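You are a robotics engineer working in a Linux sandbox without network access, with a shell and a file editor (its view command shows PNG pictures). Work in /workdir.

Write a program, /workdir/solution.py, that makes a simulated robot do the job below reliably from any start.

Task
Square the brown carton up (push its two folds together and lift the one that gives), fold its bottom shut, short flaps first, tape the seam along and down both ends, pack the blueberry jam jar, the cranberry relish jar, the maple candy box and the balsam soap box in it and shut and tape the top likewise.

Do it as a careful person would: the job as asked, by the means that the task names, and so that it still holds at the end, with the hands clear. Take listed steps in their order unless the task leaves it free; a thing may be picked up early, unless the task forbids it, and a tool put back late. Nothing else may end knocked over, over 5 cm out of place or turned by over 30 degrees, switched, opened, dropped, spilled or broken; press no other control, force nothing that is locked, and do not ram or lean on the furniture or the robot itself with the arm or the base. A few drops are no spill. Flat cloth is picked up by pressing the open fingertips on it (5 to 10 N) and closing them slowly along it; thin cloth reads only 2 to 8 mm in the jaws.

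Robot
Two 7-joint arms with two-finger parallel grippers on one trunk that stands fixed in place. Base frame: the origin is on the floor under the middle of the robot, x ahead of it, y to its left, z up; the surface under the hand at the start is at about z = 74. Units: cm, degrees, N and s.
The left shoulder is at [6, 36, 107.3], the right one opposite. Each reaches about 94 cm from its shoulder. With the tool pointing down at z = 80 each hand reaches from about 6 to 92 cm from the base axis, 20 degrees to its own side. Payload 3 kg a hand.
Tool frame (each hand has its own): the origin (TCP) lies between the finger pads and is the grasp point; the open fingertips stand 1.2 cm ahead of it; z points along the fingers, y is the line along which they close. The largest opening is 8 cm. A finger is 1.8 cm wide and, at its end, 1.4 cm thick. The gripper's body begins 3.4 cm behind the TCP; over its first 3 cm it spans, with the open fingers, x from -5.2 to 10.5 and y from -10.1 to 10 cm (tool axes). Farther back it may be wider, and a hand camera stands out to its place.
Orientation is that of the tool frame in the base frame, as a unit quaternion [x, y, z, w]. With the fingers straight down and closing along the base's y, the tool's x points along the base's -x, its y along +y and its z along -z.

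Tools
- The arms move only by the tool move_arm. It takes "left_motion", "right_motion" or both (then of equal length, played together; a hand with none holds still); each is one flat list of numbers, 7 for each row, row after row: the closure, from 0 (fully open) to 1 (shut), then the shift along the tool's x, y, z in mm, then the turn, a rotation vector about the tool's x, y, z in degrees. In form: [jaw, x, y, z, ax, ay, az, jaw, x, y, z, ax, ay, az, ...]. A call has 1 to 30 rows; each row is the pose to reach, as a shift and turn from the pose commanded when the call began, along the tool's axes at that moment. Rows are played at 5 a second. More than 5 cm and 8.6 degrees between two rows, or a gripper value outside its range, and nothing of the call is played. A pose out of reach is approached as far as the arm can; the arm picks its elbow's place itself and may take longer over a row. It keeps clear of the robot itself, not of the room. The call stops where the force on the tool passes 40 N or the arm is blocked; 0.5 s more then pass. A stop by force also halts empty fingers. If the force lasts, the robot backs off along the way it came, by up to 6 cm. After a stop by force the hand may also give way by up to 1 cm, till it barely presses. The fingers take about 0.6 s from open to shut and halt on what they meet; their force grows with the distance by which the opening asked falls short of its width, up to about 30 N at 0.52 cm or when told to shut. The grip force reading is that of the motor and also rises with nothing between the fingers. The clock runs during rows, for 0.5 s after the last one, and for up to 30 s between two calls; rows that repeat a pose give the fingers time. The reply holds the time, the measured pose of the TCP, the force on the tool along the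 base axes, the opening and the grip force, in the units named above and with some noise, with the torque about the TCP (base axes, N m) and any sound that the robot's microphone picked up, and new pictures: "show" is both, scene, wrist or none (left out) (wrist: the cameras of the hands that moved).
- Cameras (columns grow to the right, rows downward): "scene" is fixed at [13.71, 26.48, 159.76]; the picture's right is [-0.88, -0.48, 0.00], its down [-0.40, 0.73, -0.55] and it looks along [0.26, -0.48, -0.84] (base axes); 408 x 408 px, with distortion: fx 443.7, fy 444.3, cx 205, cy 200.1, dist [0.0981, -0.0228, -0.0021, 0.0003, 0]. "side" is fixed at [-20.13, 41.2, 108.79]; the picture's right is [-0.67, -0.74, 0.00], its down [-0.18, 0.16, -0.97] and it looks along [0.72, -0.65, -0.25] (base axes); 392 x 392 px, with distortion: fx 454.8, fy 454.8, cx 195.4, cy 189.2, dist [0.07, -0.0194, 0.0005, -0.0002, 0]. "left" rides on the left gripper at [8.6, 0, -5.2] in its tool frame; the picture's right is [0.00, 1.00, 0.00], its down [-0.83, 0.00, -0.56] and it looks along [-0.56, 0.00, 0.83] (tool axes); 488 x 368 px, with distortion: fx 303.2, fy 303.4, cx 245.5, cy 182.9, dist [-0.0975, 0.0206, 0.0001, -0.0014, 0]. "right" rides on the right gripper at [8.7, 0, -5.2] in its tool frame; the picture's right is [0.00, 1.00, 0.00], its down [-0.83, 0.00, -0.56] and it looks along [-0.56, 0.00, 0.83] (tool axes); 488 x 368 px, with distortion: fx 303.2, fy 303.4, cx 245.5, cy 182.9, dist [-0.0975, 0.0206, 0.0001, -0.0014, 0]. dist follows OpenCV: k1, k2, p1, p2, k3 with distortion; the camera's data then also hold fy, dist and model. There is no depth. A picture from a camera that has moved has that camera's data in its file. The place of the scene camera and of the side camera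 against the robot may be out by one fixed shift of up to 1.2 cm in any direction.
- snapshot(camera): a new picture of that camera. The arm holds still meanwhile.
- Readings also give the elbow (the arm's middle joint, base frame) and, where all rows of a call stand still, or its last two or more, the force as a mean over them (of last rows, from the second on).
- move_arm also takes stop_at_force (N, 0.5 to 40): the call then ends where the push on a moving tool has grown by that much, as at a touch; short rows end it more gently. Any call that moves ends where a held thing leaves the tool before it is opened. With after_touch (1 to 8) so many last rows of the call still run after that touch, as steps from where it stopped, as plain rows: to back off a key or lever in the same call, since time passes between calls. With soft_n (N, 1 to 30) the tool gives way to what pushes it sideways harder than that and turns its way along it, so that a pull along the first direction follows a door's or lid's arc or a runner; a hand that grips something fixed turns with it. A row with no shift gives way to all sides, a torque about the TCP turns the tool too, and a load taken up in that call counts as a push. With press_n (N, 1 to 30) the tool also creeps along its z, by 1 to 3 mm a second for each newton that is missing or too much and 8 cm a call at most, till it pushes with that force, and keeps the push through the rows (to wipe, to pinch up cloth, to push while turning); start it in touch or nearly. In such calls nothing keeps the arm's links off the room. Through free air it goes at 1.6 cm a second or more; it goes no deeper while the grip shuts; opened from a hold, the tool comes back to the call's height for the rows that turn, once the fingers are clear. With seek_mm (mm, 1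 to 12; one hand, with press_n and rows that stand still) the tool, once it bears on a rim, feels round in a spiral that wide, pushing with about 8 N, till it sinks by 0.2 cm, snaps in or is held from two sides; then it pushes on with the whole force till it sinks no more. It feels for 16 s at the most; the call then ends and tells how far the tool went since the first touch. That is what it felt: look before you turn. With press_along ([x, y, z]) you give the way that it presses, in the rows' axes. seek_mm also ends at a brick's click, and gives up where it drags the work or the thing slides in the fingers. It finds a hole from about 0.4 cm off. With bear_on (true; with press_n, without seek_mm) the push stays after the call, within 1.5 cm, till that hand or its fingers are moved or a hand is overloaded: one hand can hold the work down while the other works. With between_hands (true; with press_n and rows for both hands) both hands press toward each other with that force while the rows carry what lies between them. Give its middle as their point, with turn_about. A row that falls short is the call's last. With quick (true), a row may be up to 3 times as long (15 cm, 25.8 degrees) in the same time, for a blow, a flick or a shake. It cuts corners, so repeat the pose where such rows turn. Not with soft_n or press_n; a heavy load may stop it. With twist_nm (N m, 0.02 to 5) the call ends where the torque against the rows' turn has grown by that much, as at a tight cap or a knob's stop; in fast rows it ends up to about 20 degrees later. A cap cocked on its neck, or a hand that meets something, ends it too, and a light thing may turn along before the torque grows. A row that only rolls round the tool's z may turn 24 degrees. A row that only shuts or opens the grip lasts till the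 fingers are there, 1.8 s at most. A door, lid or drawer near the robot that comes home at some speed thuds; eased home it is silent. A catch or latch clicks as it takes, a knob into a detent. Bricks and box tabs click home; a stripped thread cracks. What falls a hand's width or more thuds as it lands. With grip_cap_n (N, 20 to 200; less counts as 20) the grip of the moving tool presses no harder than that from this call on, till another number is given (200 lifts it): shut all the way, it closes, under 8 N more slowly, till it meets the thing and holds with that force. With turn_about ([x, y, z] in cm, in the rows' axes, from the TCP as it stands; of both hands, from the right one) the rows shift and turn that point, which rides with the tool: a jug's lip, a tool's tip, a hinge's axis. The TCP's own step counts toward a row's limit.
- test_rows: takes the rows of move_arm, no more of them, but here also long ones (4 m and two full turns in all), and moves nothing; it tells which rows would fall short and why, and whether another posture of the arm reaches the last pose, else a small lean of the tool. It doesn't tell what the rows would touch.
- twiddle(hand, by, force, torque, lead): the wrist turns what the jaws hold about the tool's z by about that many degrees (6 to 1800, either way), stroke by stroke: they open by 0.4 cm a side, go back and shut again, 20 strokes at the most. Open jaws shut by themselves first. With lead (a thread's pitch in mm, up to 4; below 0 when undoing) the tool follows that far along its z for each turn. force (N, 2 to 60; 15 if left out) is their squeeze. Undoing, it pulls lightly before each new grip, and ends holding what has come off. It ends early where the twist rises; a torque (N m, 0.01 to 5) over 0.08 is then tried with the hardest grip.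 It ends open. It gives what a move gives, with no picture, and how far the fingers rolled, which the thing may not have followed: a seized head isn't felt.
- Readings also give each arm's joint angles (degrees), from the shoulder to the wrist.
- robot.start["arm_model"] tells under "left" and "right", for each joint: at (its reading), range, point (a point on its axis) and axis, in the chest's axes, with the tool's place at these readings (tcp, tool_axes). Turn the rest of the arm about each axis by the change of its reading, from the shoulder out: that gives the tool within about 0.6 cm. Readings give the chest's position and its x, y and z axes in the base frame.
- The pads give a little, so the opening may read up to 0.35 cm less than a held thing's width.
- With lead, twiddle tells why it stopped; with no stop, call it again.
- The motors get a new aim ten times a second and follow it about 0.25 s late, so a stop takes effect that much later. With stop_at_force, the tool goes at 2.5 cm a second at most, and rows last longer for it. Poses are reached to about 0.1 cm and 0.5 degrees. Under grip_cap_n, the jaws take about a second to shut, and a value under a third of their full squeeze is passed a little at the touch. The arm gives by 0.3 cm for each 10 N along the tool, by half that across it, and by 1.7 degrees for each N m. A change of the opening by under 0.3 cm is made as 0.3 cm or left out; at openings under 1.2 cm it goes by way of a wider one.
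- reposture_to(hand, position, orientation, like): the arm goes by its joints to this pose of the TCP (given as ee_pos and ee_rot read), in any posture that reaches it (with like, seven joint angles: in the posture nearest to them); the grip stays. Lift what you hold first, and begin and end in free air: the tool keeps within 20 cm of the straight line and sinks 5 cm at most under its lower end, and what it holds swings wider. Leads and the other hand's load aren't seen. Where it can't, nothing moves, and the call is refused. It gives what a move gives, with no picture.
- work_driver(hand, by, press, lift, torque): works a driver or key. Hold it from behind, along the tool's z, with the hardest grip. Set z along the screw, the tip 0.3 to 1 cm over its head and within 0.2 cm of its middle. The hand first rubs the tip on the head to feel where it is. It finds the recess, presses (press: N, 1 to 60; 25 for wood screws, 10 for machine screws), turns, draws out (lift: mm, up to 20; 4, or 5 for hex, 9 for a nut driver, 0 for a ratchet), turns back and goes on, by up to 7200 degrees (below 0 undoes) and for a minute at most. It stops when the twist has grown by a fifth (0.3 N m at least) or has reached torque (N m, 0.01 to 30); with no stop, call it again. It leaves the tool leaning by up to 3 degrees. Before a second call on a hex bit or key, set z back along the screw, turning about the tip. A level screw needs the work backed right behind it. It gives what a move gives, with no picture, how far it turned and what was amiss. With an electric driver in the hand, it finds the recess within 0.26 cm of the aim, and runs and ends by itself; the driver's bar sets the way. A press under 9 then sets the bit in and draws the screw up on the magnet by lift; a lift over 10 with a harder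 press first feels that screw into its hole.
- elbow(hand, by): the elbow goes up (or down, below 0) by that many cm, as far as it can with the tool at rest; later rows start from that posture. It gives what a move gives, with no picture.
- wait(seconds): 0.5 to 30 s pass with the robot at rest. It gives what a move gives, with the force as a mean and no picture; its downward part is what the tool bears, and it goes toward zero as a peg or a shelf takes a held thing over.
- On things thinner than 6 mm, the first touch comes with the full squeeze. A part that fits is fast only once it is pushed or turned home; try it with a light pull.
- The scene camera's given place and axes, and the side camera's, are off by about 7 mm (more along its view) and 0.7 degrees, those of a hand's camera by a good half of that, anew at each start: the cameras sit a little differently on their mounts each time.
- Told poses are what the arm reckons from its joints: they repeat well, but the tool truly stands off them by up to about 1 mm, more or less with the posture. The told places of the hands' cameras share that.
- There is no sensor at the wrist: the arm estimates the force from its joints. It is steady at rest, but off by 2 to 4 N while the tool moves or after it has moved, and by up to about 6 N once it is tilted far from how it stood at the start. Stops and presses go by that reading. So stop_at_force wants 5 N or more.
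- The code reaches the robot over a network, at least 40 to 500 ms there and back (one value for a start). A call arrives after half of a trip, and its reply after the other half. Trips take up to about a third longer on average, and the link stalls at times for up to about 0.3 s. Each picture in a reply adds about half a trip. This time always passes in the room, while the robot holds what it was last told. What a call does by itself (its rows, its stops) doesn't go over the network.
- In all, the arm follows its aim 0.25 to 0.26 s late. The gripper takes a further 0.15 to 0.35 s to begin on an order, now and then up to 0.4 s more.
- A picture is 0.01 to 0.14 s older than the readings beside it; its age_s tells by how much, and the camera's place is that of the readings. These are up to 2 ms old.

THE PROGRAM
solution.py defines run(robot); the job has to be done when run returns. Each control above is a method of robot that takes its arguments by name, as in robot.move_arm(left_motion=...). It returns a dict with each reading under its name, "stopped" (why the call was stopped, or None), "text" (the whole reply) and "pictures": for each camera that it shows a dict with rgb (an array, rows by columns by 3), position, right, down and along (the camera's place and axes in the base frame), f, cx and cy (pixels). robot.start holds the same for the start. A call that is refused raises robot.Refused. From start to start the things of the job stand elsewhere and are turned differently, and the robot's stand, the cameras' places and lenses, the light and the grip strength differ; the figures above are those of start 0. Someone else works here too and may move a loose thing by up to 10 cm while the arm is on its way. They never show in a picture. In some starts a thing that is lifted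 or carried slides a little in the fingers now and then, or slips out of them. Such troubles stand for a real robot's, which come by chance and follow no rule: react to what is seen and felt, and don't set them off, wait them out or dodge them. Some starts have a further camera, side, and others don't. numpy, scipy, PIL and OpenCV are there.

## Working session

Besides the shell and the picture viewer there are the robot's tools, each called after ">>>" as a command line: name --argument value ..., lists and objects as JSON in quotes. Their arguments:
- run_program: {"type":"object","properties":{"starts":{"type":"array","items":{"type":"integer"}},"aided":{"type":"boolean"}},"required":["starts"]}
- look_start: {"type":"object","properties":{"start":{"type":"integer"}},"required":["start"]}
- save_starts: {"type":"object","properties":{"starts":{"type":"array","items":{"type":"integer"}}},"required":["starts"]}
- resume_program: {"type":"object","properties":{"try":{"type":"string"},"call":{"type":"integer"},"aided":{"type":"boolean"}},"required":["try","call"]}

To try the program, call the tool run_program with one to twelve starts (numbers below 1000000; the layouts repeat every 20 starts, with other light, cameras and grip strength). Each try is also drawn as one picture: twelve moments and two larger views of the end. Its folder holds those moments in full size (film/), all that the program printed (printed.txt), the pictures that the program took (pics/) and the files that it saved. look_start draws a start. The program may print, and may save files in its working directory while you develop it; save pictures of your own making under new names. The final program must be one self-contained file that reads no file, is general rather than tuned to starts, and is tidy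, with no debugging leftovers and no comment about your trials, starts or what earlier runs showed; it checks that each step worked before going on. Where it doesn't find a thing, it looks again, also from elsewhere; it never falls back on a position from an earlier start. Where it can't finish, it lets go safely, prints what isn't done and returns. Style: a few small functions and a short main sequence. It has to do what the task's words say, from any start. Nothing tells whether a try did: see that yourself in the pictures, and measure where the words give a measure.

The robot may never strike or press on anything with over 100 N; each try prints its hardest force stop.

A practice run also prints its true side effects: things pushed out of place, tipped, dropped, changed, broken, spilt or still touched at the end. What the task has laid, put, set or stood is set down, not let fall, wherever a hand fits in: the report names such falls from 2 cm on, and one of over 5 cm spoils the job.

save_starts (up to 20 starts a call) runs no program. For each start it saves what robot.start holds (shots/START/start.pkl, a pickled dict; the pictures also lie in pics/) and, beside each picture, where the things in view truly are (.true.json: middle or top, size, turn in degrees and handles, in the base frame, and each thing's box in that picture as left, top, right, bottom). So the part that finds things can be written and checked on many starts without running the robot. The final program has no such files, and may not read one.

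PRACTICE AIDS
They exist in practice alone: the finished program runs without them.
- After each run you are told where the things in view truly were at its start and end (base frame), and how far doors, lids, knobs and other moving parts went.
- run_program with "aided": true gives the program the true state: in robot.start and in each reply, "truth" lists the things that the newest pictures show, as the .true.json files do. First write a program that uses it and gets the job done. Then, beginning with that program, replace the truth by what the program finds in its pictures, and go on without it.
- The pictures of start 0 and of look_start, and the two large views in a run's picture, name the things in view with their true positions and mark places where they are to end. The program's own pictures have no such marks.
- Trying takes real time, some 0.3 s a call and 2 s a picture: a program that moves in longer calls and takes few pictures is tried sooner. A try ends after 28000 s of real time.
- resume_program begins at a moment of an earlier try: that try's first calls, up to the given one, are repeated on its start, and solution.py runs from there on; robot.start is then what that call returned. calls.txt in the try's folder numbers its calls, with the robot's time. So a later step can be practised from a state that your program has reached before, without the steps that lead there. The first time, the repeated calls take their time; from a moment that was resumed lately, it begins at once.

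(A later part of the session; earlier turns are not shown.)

```bash
cd /workdir; ls; wc -l src/p*.py; cat src/p0.py src/p1.py src/p2.py
```

```text
bk.py
crop.py
cs.py
e1.py
e10.py
e11.py
e12.py
e13.py
e14.py
e15.py
e16.py
e17.py
e18.py
e19.py
e2.py
e20.py
e21.py
e22.py
e23.py
e24.py
e25.py
e3.py
e4.py
e5.py
e6.py
e7.py
e8.py
e9.py
eb2.py
ebase.py
k1.py
k2.py
k3.py
k4.py
kin.py
last.sh
lg.sh
lib0.py
log.txt
mk.sh
mkd.sh
mkt.sh
pics
pr.sh
runs
sc.py
sc2.py
sc3.py
sc4.py
sc5.py
sc6.py
sc7.py
sc8.py
shots
solution.py
src
src_054
src_063
src_064
start0
sub.py
tmp
tools_c.py
tools_l.py
tools_m.py
v1.py
v2.py
zoom.py
   92 src/p0.py
   97 src/p1.py
  149 src/p2.py
  363 src/p3.py
  215 src/p4.py
  230 src/p5.py
  144 src/p6.py
   40 src/p7.py
 1330 total
"""Sets a flat carton up, tapes its bottom, packs four goods in it and tapes its top.

Units are cm, degrees and N, in the robot's base frame.
"""
from collections import namedtuple
from contextlib import suppress
from itertools import zip_longest

import cv2
import numpy as np
from scipy import ndimage
from scipy.spatial.transform import Rotation

X, Y, Z = np.eye(3)
HANDS = ('left', 'right')
SIDE = {'left': -1, 'right': 1}     # the end of the carton that each hand works at
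TABLE = 74.0


class Trouble(Exception):
    """A step did not work."""


class Slip(Trouble):
    """What was carried has slid in the fingers, or has left them and fallen."""

    def __init__(self, name, fallen):
        super().__init__(f'the {name} slipped')
        self.name, self.fallen = name, fallen


# ---------------------------------------------------------------- geometry

def vec(*values):
    return np.array(values, float)


def sin(angle):
    return np.sin(np.radians(angle))


def cos(angle):
    return np.cos(np.radians(angle))


def wrap(angle, period=360):
    return (angle + period / 2) % period - period / 2


def norm(v):
    return float(np.linalg.norm(v))


def heading(yaw):
    return vec(cos(yaw), sin(yaw), 0)


def at_height(point, z):
    return vec(point[0], point[1], z)


def turn(axis, angle):
    return Rotation.from_rotvec(axis / norm(axis) * np.radians(angle)).as_matrix()


def rotvec(R):
    return np.degrees(Rotation.from_matrix(R).as_rotvec())


def tool_axes(z, x):
    """The orientation with the fingers along z and the camera's side toward x."""
    z = z / norm(z)
    y = np.cross(z, x)
    y /= norm(y)
    return np.column_stack([np.cross(y, z), y, z])


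def pitched(yaw, pitch=0):
    """Fingers down, the camera's side toward yaw and raised by pitch."""
    return tool_axes(heading(yaw) * sin(pitch) - Z * cos(pitch), heading(yaw))


class Frame:
    """A carton's frame: s runs along it from its left end to its right, v across it away from the robot."""

    def __init__(self, place, z):
        self.place, self.z = place, z
        self.u, self.t = heading(place[2]), heading(place[2] + 90)

    def at(self, s, v, z=0):
        return at_height(self.place, self.z + z) + self.u * s + self.t * v


# ---------------------------------------------------------------- vision

class View:
    """A picture with its camera and its colour masks."""

    def __init__(self, picture, gains, offset):
        self.axes = np.column_stack([picture[k] for k in ('right', 'down', 'along')])
        self.eye = vec(*picture['position']) + self.axes @ offset
        self.focal = vec(picture['f'], picture['fy'])
        self.middle = vec(picture['cx'], picture['cy'])
        self.dist = vec(*picture['dist'])
        rgb = cv2.GaussianBlur((picture['rgb'] * gains / 255).astype(np.float32), (0, 0), 0.8)
        hue, sat, light = cv2.split(cv2.cvtColor(rgb, cv2.COLOR_RGB2HSV))
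        hue, self.sat, self.light = (hue + 60) % 360 - 60, sat, light
        self.tint = rgb / (rgb.sum(-1, keepdims=True) + 0.01)
        masks = {'warm': (hue > 11) & (hue < 80) & (sat > 0.05),
                 'red': (hue > -35) & (hue < 14) & (sat > np.where(light > 0.9, 0.13, 0.22)) & (sat * light > 0.04),
                 'green': (hue > 65) & (hue < 182) & (sat > 0.1)}
        masks = {k: cv2.morphologyEx(m.astype(np.float32), cv2.MORPH_CLOSE, np.ones((5, 5)))
                 for k, m in masks.items()}
        masks['table'] = ((hue > 178) & (hue < 280) & (sat > 0.06) & (light > 0.12)).astype(np.float32)
        masks.update({'not ' + k: 1 - m for k, m in masks.items()})
        rows, columns = np.indices(hue.shape)
        fingers = (rows - self.middle[1] > 0.2 * self.focal[1]) & (abs(columns - self.middle[0]) > 0.3 * self.focal[0])
        masks['bare'] = masks['table'] * ~fingers
        self.masks = {k: cv2.GaussianBlur(m, (0, 0), 1.5) for k, m in masks.items()}

    def pixels(self, points):
        local = (points - self.eye) @ self.axes
        flat = np.clip(local[..., :2] / np.maximum(local[..., 2:], 1e-3), -1.5, 1.5)
        x, y = flat[..., 0], flat[..., 1]
        k1, k2, p1, p2, k3 = self.dist
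        r = x * x + y * y
        gain = 1 + r * (k1 + r * (k2 + r * k3))
        bent = np.stack([x * gain + 2 * p1 * x * y + p2 * (r + 2 * x * x),
                         y * gain + 2 * p2 * x * y + p1 * (r + 2 * y * y)], -1)
        return (bent * self.focal + self.middle).astype(np.float32)

    def sample(self, image, points):
        """The image's values at a table of points in space; 0 outside the picture."""
        return cv2.remap(image, self.pixels(points), None, cv2.INTER_LINEAR)


def white_balance(picture):
    """Colour gains that take most of a camera's cast out, judged by the blue table top."""
    rgb = cv2.blur(picture['rgb'], (5, 5)).reshape(-1, 3) + 1.0
    rgb = rgb[rgb.max(1) > 60]
    blue = rgb[:, 2] / rgb[:, 0]
    table = np.median(rgb[blue > np.quantile(blue, 0.7)], 0)
    return (vec(0.8, 1, 1.22) * table[1] / table) ** 0.6


# An outline has rows of x, y, z and the outward normal's x, y, in the thing's own frame.
Shape = namedtuple('Shape', 'outline colour around')


def disc(radius, z, x=0, y=0):
    return np.array([(x + radius * cos(a), y + radius * sin(a), z, cos(a), sin(a)) for a in range(0, 360, 15)])


def oblong(length, width, z, x=0, y=0):
    ends = [(x + s * length / 2, y + k * width, z, s, 0) for s in (-1, 1) for k in np.linspace(-0.4, 0.4, 7)]
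    sides = [(x + k * length, y + s * width / 2, z, 0, s) for s in (-1, 1) for k in np.linspace(-0.44, 0.44, 9)]
    return np.array(ends + sides)


def placed(points, places):
    """Points of a thing in the base frame, for each place (x, y, yaw, shear)."""
    x, y, yaw, shear = np.atleast_2d(places).T[:, :, None]
    u = np.stack([cos(yaw), sin(yaw), 0 * yaw], -1)
    v = np.stack([-sin(yaw + shear), cos(yaw + shear), 0 * yaw], -1)
    return np.stack([x, y, 0 * x], -1) + u * points[:, :1] + v * points[:, 1:2] + Z * points[:, 2:3]


def match(views, shape, places, margin=0.5):
    """For each place, the share of the outline that has the thing's colour inside and its surroundings' outside."""
    points, step = shape.outline[:, :3], np.c_[shape.outline[:, 3:], np.zeros(len(shape.outline))] * margin
    inside, outside = placed(points - step, places), placed(points + step, places)
    seen = [v.sample(v.masks[shape.colour], inside) * v.sample(v.masks[shape.around], outside) for v in views]
    return np.max(seen, 0).mean(1)


def fit(views, shape, guess, spread, taken=(), slack=0.8, coarse=3):
    """The place within about spread of guess, and off the taken points, that matches best, and its match."""
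    random = np.random.default_rng(0)
    size = np.abs(shape.outline[:, :2]).max()
    places = guess + random.uniform(-1, 1, (12000, 4)) * spread
    for margin in np.geomspace(min(size / 2, coarse), slack / 2, 10):
        score = match(views, shape, places, margin)
        for point in taken:
            score[np.hypot(*(places[:, :2] - point[:2]).T) < 4.5] = 0
        best = places[np.argsort(-score)[:40]]
        scatter = np.minimum(spread, vec(1, 1, 60 / size, 60 / size) * margin)
        places = best.repeat(25, 0) + random.normal(size=(1000, 4)) * scatter * random.random((1000, 1)) ** 2
    return best[0], match(views, shape, best[0], slack)[0]


# ---------------------------------------------------------------- the arms

# A pose of a tool; what is left out stays as it is.
Pose = namedtuple('Pose', 'p R jaw', defaults=(None, None, None))
CAMERA = vec(8.65, 0, -5.2)         # a wrist camera's place in its tool's frame
ASIDE = {'left': vec(46, 22, 110), 'right': vec(46, -56, 110)}
ELBOW_UP = {'left': (20, 15, 10, 115, 0, 65, 0), 'right': (-20, -15, -10, 115, 0, 65, 0)}


def raised(pose, by):
    return pose._replace(p=pose.p + Z * by)


def azimuth(hand, point):
    """The direction from the hand's shoulder to a point."""
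    return np.degrees(np.arctan2(point[1] + 36 * SIDE[hand], point[0] - 6))


def camera_at(eye, yaw=180, pitch=34):
    """The pose that puts the wrist camera at eye; with this pitch it looks straight down."""
    R = pitched(yaw, pitch)
    return Pose(eye - R @ CAMERA, R, 0)


def from_above(rig, eye):
    return rig.look('right', eye, azimuth('right', eye) + 150)


class Rig:
    """Moves the two tools through poses in the base frame and takes pictures with them."""

    def __init__(self, robot):
        self.robot, self.state = robot, robot.start
        self.aim = {h: self.measured(h, 0) for h in HANDS}
        self.gains, self.offset = {}, {h: np.zeros(3) for h in HANDS}
        self.seen = None

    def measured(self, hand, jaw):
        return Pose(vec(*self.state[hand + '_ee_pos']), Rotation.from_quat(self.state[hand + '_ee_rot']).as_matrix(), jaw)

    def force(self, hand):
        return vec(*self.state[hand + '_contact_force'])

    def opening(self, hand):
        return self.state[hand + '_opening']

    def rows(self, ways, step, swing):
        """Cuts the hands' ways into rows of at most step cm and swing degrees, in time with each other."""
        rows = {h: [self.aim[h]] for h in ways}
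        for goals in zip_longest(*ways.values(), fillvalue=Pose()):
            legs = {h: (rows[h][-1], Pose(*(a if b is None else b for a, b in zip(rows[h][-1], goal))))
                    for h, goal in zip(ways, goals)}
            count = 1 + int(max(max(norm(b.p - a.p) / step, norm(rotvec(a.R.T @ b.R)) / swing) for a, b in legs.values()))
            for h, (a, b) in legs.items():
                spin = Rotation.from_matrix(a.R.T @ b.R).as_rotvec()
                rows[h] += [Pose(a.p + (b.p - a.p) * k, a.R @ Rotation.from_rotvec(spin * k).as_matrix(),
                                 a.jaw + (b.jaw - a.jaw) * k) for k in np.arange(1, count + 1) / count]
        return {h: r[1:] for h, r in rows.items()}

    def play(self, rows, options):
        """Plays up to 30 rows. Returns why they were not carried out in full, or None."""
        motions = {}
        for h, poses in rows.items():
            p, R, _ = self.aim[h]
            motions[h + '_motion'] = [float(v) for q in poses for v in (q.jaw, *(R.T @ (q.p - p) * 10), *rotvec(R.T @ q.R))]
        self.state = self.robot.move_arm(**motions, **options)
        self.aim.update({h: poses[-1] for h, poses in rows.items()})
        lines = self.state['text'].split('\n')
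        problem = self.state['stopped']
        for h in HANDS:
            now = self.measured(h, self.aim[h].jaw)
            short = [line for line in lines if line.startswith(h + ' hand out of reach')]
            if short and (norm(now.p - self.aim[h].p) > 1 or norm(rotvec(now.R.T @ self.aim[h].R)) > 5):
                problem = problem or short[0]
            if short or (self.state['stopped'] and (h in rows or 'measured' in self.state['stopped'])):
                self.aim[h] = now
        return problem

    def attempt(self, ways, step=3.5, swing=8, **options):
        """Moves the hands along their ways. Returns why they did not get to the end, or None."""
        rows = self.rows(ways, step, swing)
        for first in range(0, len(rows[next(iter(ways))]), 30):
            problem = self.play({h: r[first:first + 30] for h, r in rows.items()}, options)
            if problem:
                return problem

    def move(self, ways, **options):
        problem = self.attempt(ways, **options)
        if problem:
            raise Trouble(problem)

    def go(self, hand, *way, **options):
        self.move({hand: way}, **options)

    def both(self, way, **options):
        """Moves both hands, each along way(hand)."""
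        self.move({h: way(h) for h in HANDS}, **options)

    def here(self, hand, shift):
        return Pose(self.aim[hand].p + shift)

    def jaws(self, hands, jaw, force=200):
        for h in hands:
            self.aim[h] = self.aim[h]._replace(jaw=jaw)
        self.move({h: [Pose()] * 6 for h in hands}, grip_cap_n=force)

    def wait(self, seconds):
        self.state = self.robot.wait(seconds=seconds)

    def swing(self, hand, pose, like=None):
        """Takes a hand through free air to a pose, by its joints and into a good posture; from higher up if need be."""
        for _ in range(4):
            with suppress(self.robot.Refused):
                self.state = self.robot.reposture_to(hand=hand, position=pose.p.tolist(), like=list(like or ELBOW_UP[hand]),
                                                     orientation=Rotation.from_matrix(pose.R).as_quat().tolist())
                break
            self.attempt({hand: [self.here(hand, vec(1, 0, 5))]})
        else:
            raise Trouble(f'the {hand} arm finds no way')
        self.aim[hand] = self.measured(hand, self.aim[hand].jaw)
        if self.state['stopped']:
            raise Trouble(self.state['stopped'])

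    def resting(self, hand):
        return norm(self.aim[hand].p - ASIDE[hand]) < 0.5

    def rest(self, *hands):
        """Lifts hands over all things and puts them aside."""
        hands = [h for h in hands if not self.resting(h)]
        lifts = {h: [Pose(at_height(self.aim[h].p, max(self.aim[h].p[2], 107)))] for h in hands}
        problem = lifts and self.attempt(lifts, step=4.5)
        if problem and min(self.aim[h].p[2] for h in hands) < 103:
            raise Trouble(problem)
        for h in hands:
            self.swing(h, Pose(ASIDE[h], pitched(180)))

    def view(self, hand):
        picture = self.robot.snapshot(camera=hand)['pictures'][hand]
        if hand not in self.gains:
            self.gains[hand] = white_balance(picture)
        self.seen = View(picture, self.gains[hand], self.offset[hand])
        return self.seen

    def look(self, hand, eye, yaw=180, pitch=34):
        """A picture from eye, or from as near to it as the arm gets."""
        self.attempt({hand: [camera_at(eye, yaw, pitch)]}, step=4.5)
        return self.view(hand)
```

```bash
cd /workdir; cat src/p3.py
```

```text
# ---------------------------------------------------------------- the things on the table

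# discs (x, y, radius) cover a thing's footprint; width is where it is gripped.
Thing = namedtuple('Thing', 'shape discs top length width hand')
GUN = 'tape gun'
THINGS = {
    GUN: Thing(Shape(np.r_[disc(3.6, 79.7, 3.65, 0.9), oblong(13, 2.2, 78, -8.8, -1.8)], 'red', 'not red'),
               vec((3.65, 0.9, 5.4), (13, -4, 2.6), (-14, -1.8, 1.6), (-10, -1.8, 1.6), (-5, -1.8, 1.6)), 79.8, 30.7, 2.2, 'right'),
    'maple candy box': Thing(Shape(oblong(9, 5, 77), 'warm', 'table'), vec((-2.2, 0, 3), (2.2, 0, 3)), 77, 9, 5, 'left'),
    'balsam soap box': Thing(Shape(oblong(7.5, 4.8, 77), 'green', 'table'), vec((-1.5, 0, 2.9), (1.5, 0, 2.9)), 77, 7.5, 4.8, 'left'),
    'cranberry relish jar': Thing(Shape(disc(2.7, 79.6), 'red', 'table'), vec((0, 0, 2.7)), 79.6, 5.2, 5.2, 'left'),
    'blueberry jam jar': Thing(Shape(disc(2.7, 79.6), 'warm', 'table'), vec((0, 0, 2.7)), 79.6, 5.2, 5.2, 'left'),
}
SHEET = Shape(oblong(37.2, 26.3, 74.9), 'warm', 'table')
ANYWHERE = vec(52, -15, 0, 0), vec(30, 58, 180, 0)
NEARBY = vec(13, 13, 180, 0)
# The table's plane in cells of 1 cm.
CELLS = np.stack(np.meshgrid(np.arange(10., 95), np.arange(-90., 55), [TABLE], indexing='ij'), -1)[:, :, 0]


def cells_under(place, first, last, half_width):
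    frame = Frame(place, TABLE)
    s, v = ((CELLS - frame.at(0, 0)) @ axis for axis in (frame.u, frame.t))
    return (s > first) & (s < last) & (abs(v) < half_width)


def cells_near(name, place, margin):
    discs = THINGS[name].discs
    gaps = np.linalg.norm((CELLS[:, :, None] - placed(discs, place)[0])[..., :2], axis=-1) - discs[:, 2]
    return gaps.min(-1) < margin


def room(cells, name, places):
    """How far a thing at each of these places stays from the marked cells."""
    discs = THINGS[name].discs
    index = np.moveaxis(placed(discs, places) - CELLS[0, 0], -1, 0)[:2]
    return (ndimage.map_coordinates(ndimage.distance_transform_edt(~cells), index, order=1) - discs[:, 2]).min(1)


def survey(rig, hands=HANDS):
    """Pictures of the whole table."""
    views = []
    for x, pitch in ((44, 34), (54, 14)):
        rig.attempt({h: [camera_at(vec(x, {'left': 10, 'right': -44}[h], 120), 180, pitch)] for h in hands}, step=4.5)
        views += [rig.view(h) for h in hands]
    return views


def find_sheet(views, guess, spread):
    """The flat carton's place, with the slots of its upper layer toward its left end, or None."""
    place, score = fit(views, SHEET, guess, spread)
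    grid = np.array([(s, v, 74.8) for v in (-11, -9, -7, 7, 9, 11) for s in np.arange(-5, -2, 0.1)])
    dark = []
    for flip in (0, 180):
        light = [v.sample(v.light, placed(grid, place + vec(0, 0, flip, 0))).reshape(6, -1) for v in views]
        dark.append(np.median(np.vstack([1 - (a.min(1) + 0.01) / (np.median(a, 1) + 0.01) for a in light]), 1).max())
    place[2] = wrap(place[2] + 180 * np.argmax(dark) + 90) - 90
    return place if score > 0.4 else None


class Scene:
    """What is known of the table and the things on it."""

    def __init__(self):
        self.places = {}            # of the gun and the goods
        self.carton = self.work = None      # the carton's place, and where it is folded and taped
        self.edge = self.free = None        # the table's near edge and its bare cells
        self.held = self.grasp = None       # what is carried, and the pose in which it was gripped
        self.gun_home = None        # where the gun belongs, while it is elsewhere

    def others(self, name):
        return {other: place for other, place in self.places.items() if other != name}

    def taken(self, name):
        return [point for other, place in self.others(name).items() for point in placed(THINGS[other].discs, place)[0]]

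    def search(self, rig, name, views=()):
        """Finds a thing anywhere on the table, from new viewpoints where these views do not show it."""
        hand = THINGS[name].hand
        for eye in (None, vec(46, 20, 118), vec(62, 4, 118), vec(38, 0, 118), vec(60, 26, 118)):
            if eye is not None:
                eye = eye if hand == 'left' else vec(eye[0], -eye[1] - 36, eye[2])
                views = [rig.look(hand, eye, azimuth(hand, eye) + 120)]
            if views:
                place, score = fit(views, THINGS[name].shape, *ANYWHERE, self.taken(name), slack=1.2)
                if score > 0.6:
                    self.places[name] = place
                    return
        raise Trouble(f'the {name} is not in sight')

    def inspect(self, rig, name, bearing=100):
        """Looks straight down at a thing, following it if it has been moved. Returns the view."""
        thing, from_aside = THINGS[name], False
        for _ in range(6):
            guess = self.places[name]
            eye = Frame(guess, 105).at(-8 * from_aside, -3 * from_aside)
            view = rig.look(thing.hand, eye, azimuth(thing.hand, eye) + bearing)
            place, score = fit([view], thing.shape, guess, NEARBY, self.taken(name))
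            if score < 0.6:
                from_aside = name == GUN and not from_aside     # glare can bleach its hub
                if not from_aside:
                    self.search(rig, name)
                continue
            self.places[name] = place
            if norm((place - guess)[:2]) < 3:
                return view
        raise Trouble(f'the {name} is not to be made out')

    def calibrate(self, rig, name):
        """Finds how far a wrist camera is out sideways, by seeing one thing from two directions."""
        hand = THINGS[name].hand
        for _ in range(3):
            seen = [(self.inspect(rig, name, bearing).axes[:2, :2], self.places[name][:2]) for bearing in (140, 60)]
            error = np.linalg.solve(seen[0][0] - seen[1][0], seen[0][1] - seen[1][1])
            if norm(error) < 1.3:
                rig.offset[hand][:2] -= error
                self.places[name][:2] -= seen[1][0] @ error
                return
        raise Trouble(f'the {hand} camera sees the {name} in two places')


def look_round(rig, scene):
    """Finds the things, maps the table and chooses the work place."""
    rig.rest(*HANDS)
    views = survey(rig)
    scene.carton = find_sheet(views, *ANYWHERE)
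    if scene.carton is None:
        views += [rig.look(h, vec(50, -18 * SIDE[h] - 10, 126), 150) for h in HANDS]
        scene.carton = find_sheet(views, *ANYWHERE)
    if scene.carton is None:
        raise Trouble('the flat carton is not in sight')
    for name in THINGS:
        scene.search(rig, name, views)
    bare = np.max([v.sample(v.masks['bare'], CELLS) for v in views], 0) > 0.5
    bare |= cells_under(scene.carton, -19, 19, 13.5) & (bare.sum(1) > 25)[:, None]
    scene.edge = CELLS[np.flatnonzero(bare[:45].sum(1) < 30).max(initial=0), 0, 0] + 0.5
    for name, place in scene.places.items():
        bare |= cells_near(name, place, 2.5)
    scene.free = ndimage.binary_closing(bare, iterations=2) & (CELLS[..., 0] > scene.edge)
    scene.calibrate(rig, GUN)
    scene.calibrate(rig, min(scene.others(GUN), key=lambda name: norm(scene.places[name][:2] - (45, 15))))
    scene.work = work_place(scene.edge)


def work_place(edge):
    """Where both arms reach the standing carton well, clear of the table's edge and of each other."""
    return vec(42.3, -25, -111, 0) + max(0, edge - 36.8) * vec(1, -1, -1.4, 0)


def work_zone(place):
    """The cells that the carton's flaps and the hands at its ends sweep over."""
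    return cells_under(place, -19, 19, 15) | cells_under(place, 0, 27, 4)


# ---------------------------------------------------------------- taking and setting down

def grasps(name, place, to_pack):
    """Ways to grip a thing. Goods for packing are held so that the hand need not go deep into the carton."""
    thing = THINGS[name]
    if name == GUN:
        return [Pose(Frame(place, 76.7).at(-4.5, -1.8), pitched(place[2] + 180, -15), 0.4)]
    if 'jar' in name:
        return [Pose(at_height(place, 79.8), pitched(azimuth('left', place) + a, 18), 0) for a in (80, 50, 110, 20, 140)]
    yaws = sorted((place[2], place[2] + 180), key=lambda yaw: abs(wrap(yaw - azimuth('left', place) - 125)))
    back, pitch = (thing.length / 2 - 0.7, 35) if to_pack else (0, 0)
    return [Pose(at_height(place, 76.9) - heading(yaw) * back, pitched(yaw, pitch), 1 - (thing.width + 1.7) / 8) for yaw in yaws]


def clearance(scene, name, grasp):
    """How far the hand's low parts stay from the other things, counted up to 1 cm; less if the wrist leans off the table."""
    finger = 4 * (1 - grasp.jaw) + 0.7
    parts = [(0, -finger, 1.2, 1), (0, finger, 1.2, 1), (-4.4, 0, -3.4, 1.6), (-1.5, -7.5, -3.7, 2.5), (-1.5, 7.5, -3.7, 2.5)]
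    wrist = at_height(grasp.p - grasp.R[:, 2] * 20, TABLE)
    behind = ~scene.free & (CELLS[..., 0] > scene.edge + 30)
    gaps = [-1 if behind[np.linalg.norm(CELLS - wrist, axis=-1) < 1].any() else 1]
    for other, place in scene.others(name).items():
        for *local, radius in parts:
            point = grasp.p + grasp.R @ local
            if point[2] < THINGS[other].top + 0.8:
                discs = THINGS[other].discs
                gaps.append(min(np.linalg.norm((placed(discs, place)[0] - point)[:, :2], axis=1) - discs[:, 2]) - radius)
    return min(gaps)


def holds(rig, name):
    return abs(rig.opening(THINGS[name].hand) - THINGS[name].width) < 0.55


def take(rig, scene, name, to_pack=False):
    """Grips a thing and lifts it a little."""
    thing, hand = THINGS[name], THINGS[name].hand
    failures = 0
    for _ in range(6):
        scene.inspect(rig, name)
        options = sorted(grasps(name, scene.places[name], to_pack), key=lambda g: -round(clearance(scene, name, g), 1))
        grasp = options[failures % len(options)]
        if rig.attempt({hand: [raised(grasp, 14), raised(grasp, 7)]}):
            failures += 1
        elif match([rig.view(hand)], thing.shape, scene.places[name])[0] > 0.25:
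            if rig.attempt({hand: [grasp]}, step=1, stop_at_force=14):
                failures += 1
            else:
                rig.jaws([hand], 1, 200 if name == GUN else 20)
                if holds(rig, name) and not rig.attempt({hand: [Pose(grasp.p + Z * 2)]}, step=1) and holds(rig, name):
                    scene.held, scene.grasp = name, grasp
                    if name == GUN and scene.gun_home is None:
                        scene.gun_home = scene.places[GUN]
                    return
                rig.attempt({hand: [Pose(grasp.p)]}, step=1, stop_at_force=8)
                rig.jaws([hand], grasp.jaw)
        rig.attempt({hand: [rig.here(hand, Z * 9)]})
    raise Trouble(f'the {name} could not be gripped')


def carry(rig, scene, *way, step=2.5, swing=6):
    """Carries what is held along a way, and makes sure that it is still there."""
    name, hand = scene.held, THINGS[scene.held].hand
    problem = rig.attempt({hand: [pose._replace(jaw=1) for pose in way]}, step, swing)
    if problem:
        rig.wait(1)
    if not holds(rig, name):
        scene.held = None
        rig.jaws([hand], scene.grasp.jaw)
        rig.rest(hand)
        raise Slip(name, fallen=True)
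    if problem:
        raise Trouble(problem)


def set_down(rig, scene, pose):
    """Lowers what is held to a pose, or till it bears on something, and lets go."""
    hand = THINGS[scene.held].hand
    carry(rig, scene, raised(pose, 3))
    rig.attempt({hand: [pose._replace(jaw=1)]}, step=0.4, stop_at_force=14)
    rig.jaws([hand], pose.jaw)
    scene.held = None
    rig.go(hand, rig.here(hand, Z * 4), Pose(at_height(pose.p, 97)), step=2.5)


def lay_down(rig, scene, place, height):
    """Carries what is held at some height to a place on the table and sets it down there."""
    name, grasp, old = scene.held, scene.grasp, scene.places[scene.held]
    spin = turn(Z, place[2] - old[2])
    goal = Pose(at_height(place, 0) + spin @ (grasp.p - at_height(old, 0)), spin @ grasp.R, grasp.jaw)
    carry(rig, scene, raised(goal, height))
    set_down(rig, scene, goal)
    scene.places[name] = place
    if place is scene.gun_home:
        scene.gun_home = None


def spare_place(scene, name, zone, wish):
    """A place for a thing out of the zone: the one wished for, or else the nearest roomy one on the table."""
    if room(zone, name, wish)[0] > 0:
        return wish
    places = np.c_[CELLS[..., :2].reshape(-1, 2), np.tile(wish[2:], (CELLS[..., 0].size, 1))]
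    reach = np.hypot(places[:, 0] - 6, places[:, 1] + 36 * SIDE[THINGS[name].hand])
    to_border = room(~scene.free, name, places)
    to_others = np.min([room(cells_near(*other, 0), name, places) for other in scene.others(name).items()], 0, initial=99)
    good = (reach > 40) & (reach < 72) & (to_border > 1.5) & (to_others > 2.5) & (room(zone, name, places) > 1)
    cost = np.hypot(*(places - wish)[:, :2].T) + 8 * np.maximum(0, 5.5 - to_others) + 4 * np.maximum(0, 5 - to_border)
    if not good.any():
        raise Trouble(f'there is no room to put the {name} aside')
    return places[good][cost[good].argmin()]


def put_aside(rig, scene, name, zone):
    if room(zone, name, scene.places[name])[0] <= 0:
        rig.rest('left' if name == GUN else 'right')
        take(rig, scene, name)
        carry(rig, scene, raised(scene.grasp, 7.5))
        lay_down(rig, scene, spare_place(scene, name, zone, scene.places[name]), 7.5)


# ---------------------------------------------------------------- after a slip

HANDLE = Shape(oblong(12, 2.6, 77.5), 'red', 'not red')
RIM = Shape(disc(5.35, 79.5, 12.45, 2.7)[2:9], 'not table', 'table')        # of the roll, hub up, in the handle's frame


def find_handle(rig):
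    """The place of the fallen gun's handle, heading for the roll, and whether the roll's hub faces up."""
    for eye in (vec(40, -62, 124), vec(32, -72, 120), vec(54, -44, 126), vec(52, -8, 126), vec(36, -34, 128), vec(36, -4, 126)):
        place, score = fit([from_above(rig, eye)], HANDLE, vec(*eye[:2], 0, 0), vec(28, 28, 90, 0), slack=1.4, coarse=1.3)
        if score > 0.55:
            ahead = azimuth('right', place) + 150
            view = rig.look('right', at_height(place, 118), ahead + wrap(place[2] + 90 - ahead, 180))
            place, score = fit([view], HANDLE, place, vec(6, 6, 25, 0), slack=1.4, coarse=1.3)
            if score > 0.7:
                patch = np.array([(x, y, 78) for x in range(8, 19) for y in range(-8, 9)])
                roll = view.masks['red'] + view.masks['warm'] * (view.sat > 0.62)
                place[2] += 180 * view.sample(roll, placed(patch, [place, place + vec(0, 0, 180, 0)])).sum(1).argmax()
                return place, match([view], RIM, place, 1.5)[0] > 0.5
    raise Trouble(f'the {GUN} is not in sight')


def lay_from_hanging(rig, place):
    """Swings the gun, which hangs by its handle with its hub away from the camera, past plumb and lays it down."""
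    u, yaw, end = heading(place[2]), place[2] + 180, Frame(place, 76.6).at(-13, -1.8)
    rig.swing('right', Pose(at_height(end + u * 12, 126), pitched(yaw)))
    rig.go('right', Pose(end + u * 12 + Z * 33, pitched(yaw, 30)), Pose(R=pitched(yaw, -15)), swing=5)
    rig.go('right', *[Pose(end + u * 18 * (1 - cos(a)) + Z * 29.5 * sin(a), pitched(yaw, -a / 5))
                      for a in (70, 55, 30, 10, 0)], step=1.2)


def draw_clear(rig, scene, place):
    """If the fallen gun lies too near the carton for a grip, presses on its roll and draws it away. Tells whether it did."""
    lies = np.r_[Frame(place, 0).at(8.8, 0)[:2], place[2:]]
    shift = at_height(spare_place(scene, GUN, cells_under(scene.carton, -23, 23, 19), lies) - lies, 0)
    if norm(shift) > 3:
        roll = Frame(place, 78.5).at(12, 0)
        rig.swing('right', Pose(roll + Z * 30, pitched(scene.carton[2] + 20, -8)))
        rig.attempt({'right': [Pose(roll, jaw=0.9)]}, step=1, stop_at_force=8)
        rig.go('right', *[Pose()] * 6, rig.here('right', shift), step=1, press_n=18)
    return norm(shift) > 3


def turn_gun(rig, scene, place, hub_up, skew):
    """Takes the fallen gun by the end of its handle. Tips it over if it stands on edge, or else lays it down anew."""
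    u = heading(place[2])
    grasp = Pose(at_height(place, 76.4) - u * 3.8, pitched(place[2] + 180 * hub_up + skew, 10), 0.3)
    rig.swing('right', raised(grasp, 30))
    rig.go('right', grasp, step=1, stop_at_force=14)
    rig.jaws(['right'], 1, 20)
    if 2.8 < rig.opening('right') < 3.8:
        roll = 50 * np.sign(sin(azimuth('right', place) - place[2] + 180))
        rig.go('right', Pose(grasp.p + Z * 4.5, turn(u, roll) @ grasp.R), step=1, swing=5)
    elif holds(rig, GUN):
        rig.attempt({'right': [Pose(grasp.p + u * out + Z * up) for out, up in ((2, 16), (7, 27), (10, 50))]}, step=2.5)
        if holds(rig, GUN):
            lay_from_hanging(rig, scene.places[GUN])


def right_gun(rig, scene):
    """Lays the fallen gun, hub up, about where it was taken from."""
    old = scene.places[GUN]
    for skew in (0, 0, 0, 12, -12, 0, 0):
        with suppress(Trouble):
            place, hub_up = find_handle(rig)
            if hub_up and norm(Frame(place, 0).at(8.8, 1.8) - at_height(old, 0)) < 8 and abs(wrap(place[2] - old[2])) < 30:
                return
            if not draw_clear(rig, scene, place):
                turn_gun(rig, scene, place, hub_up, skew)
        if holds(rig, GUN):
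            rig.attempt({'right': [Pose(at_height(rig.aim['right'].p, 76.6))]}, step=1, stop_at_force=9)
        rig.jaws(['right'], 0.3)
        rig.rest('right')
    raise Trouble(f'the {GUN} cannot be taken up again')


def again(step, rig, scene, *arguments):
    """Does a step that carries something, and begins it anew where the thing slips out."""
    for _ in range(5):
        try:
            return step(rig, scene, *arguments)
        except Slip as slip:
            print(f'{slip}; it is taken up again')
            rig.rest(*HANDS)
            if slip.name == GUN and slip.fallen:
                right_gun(rig, scene)
                rig.rest('right')
    return step(rig, scene, *arguments)
```

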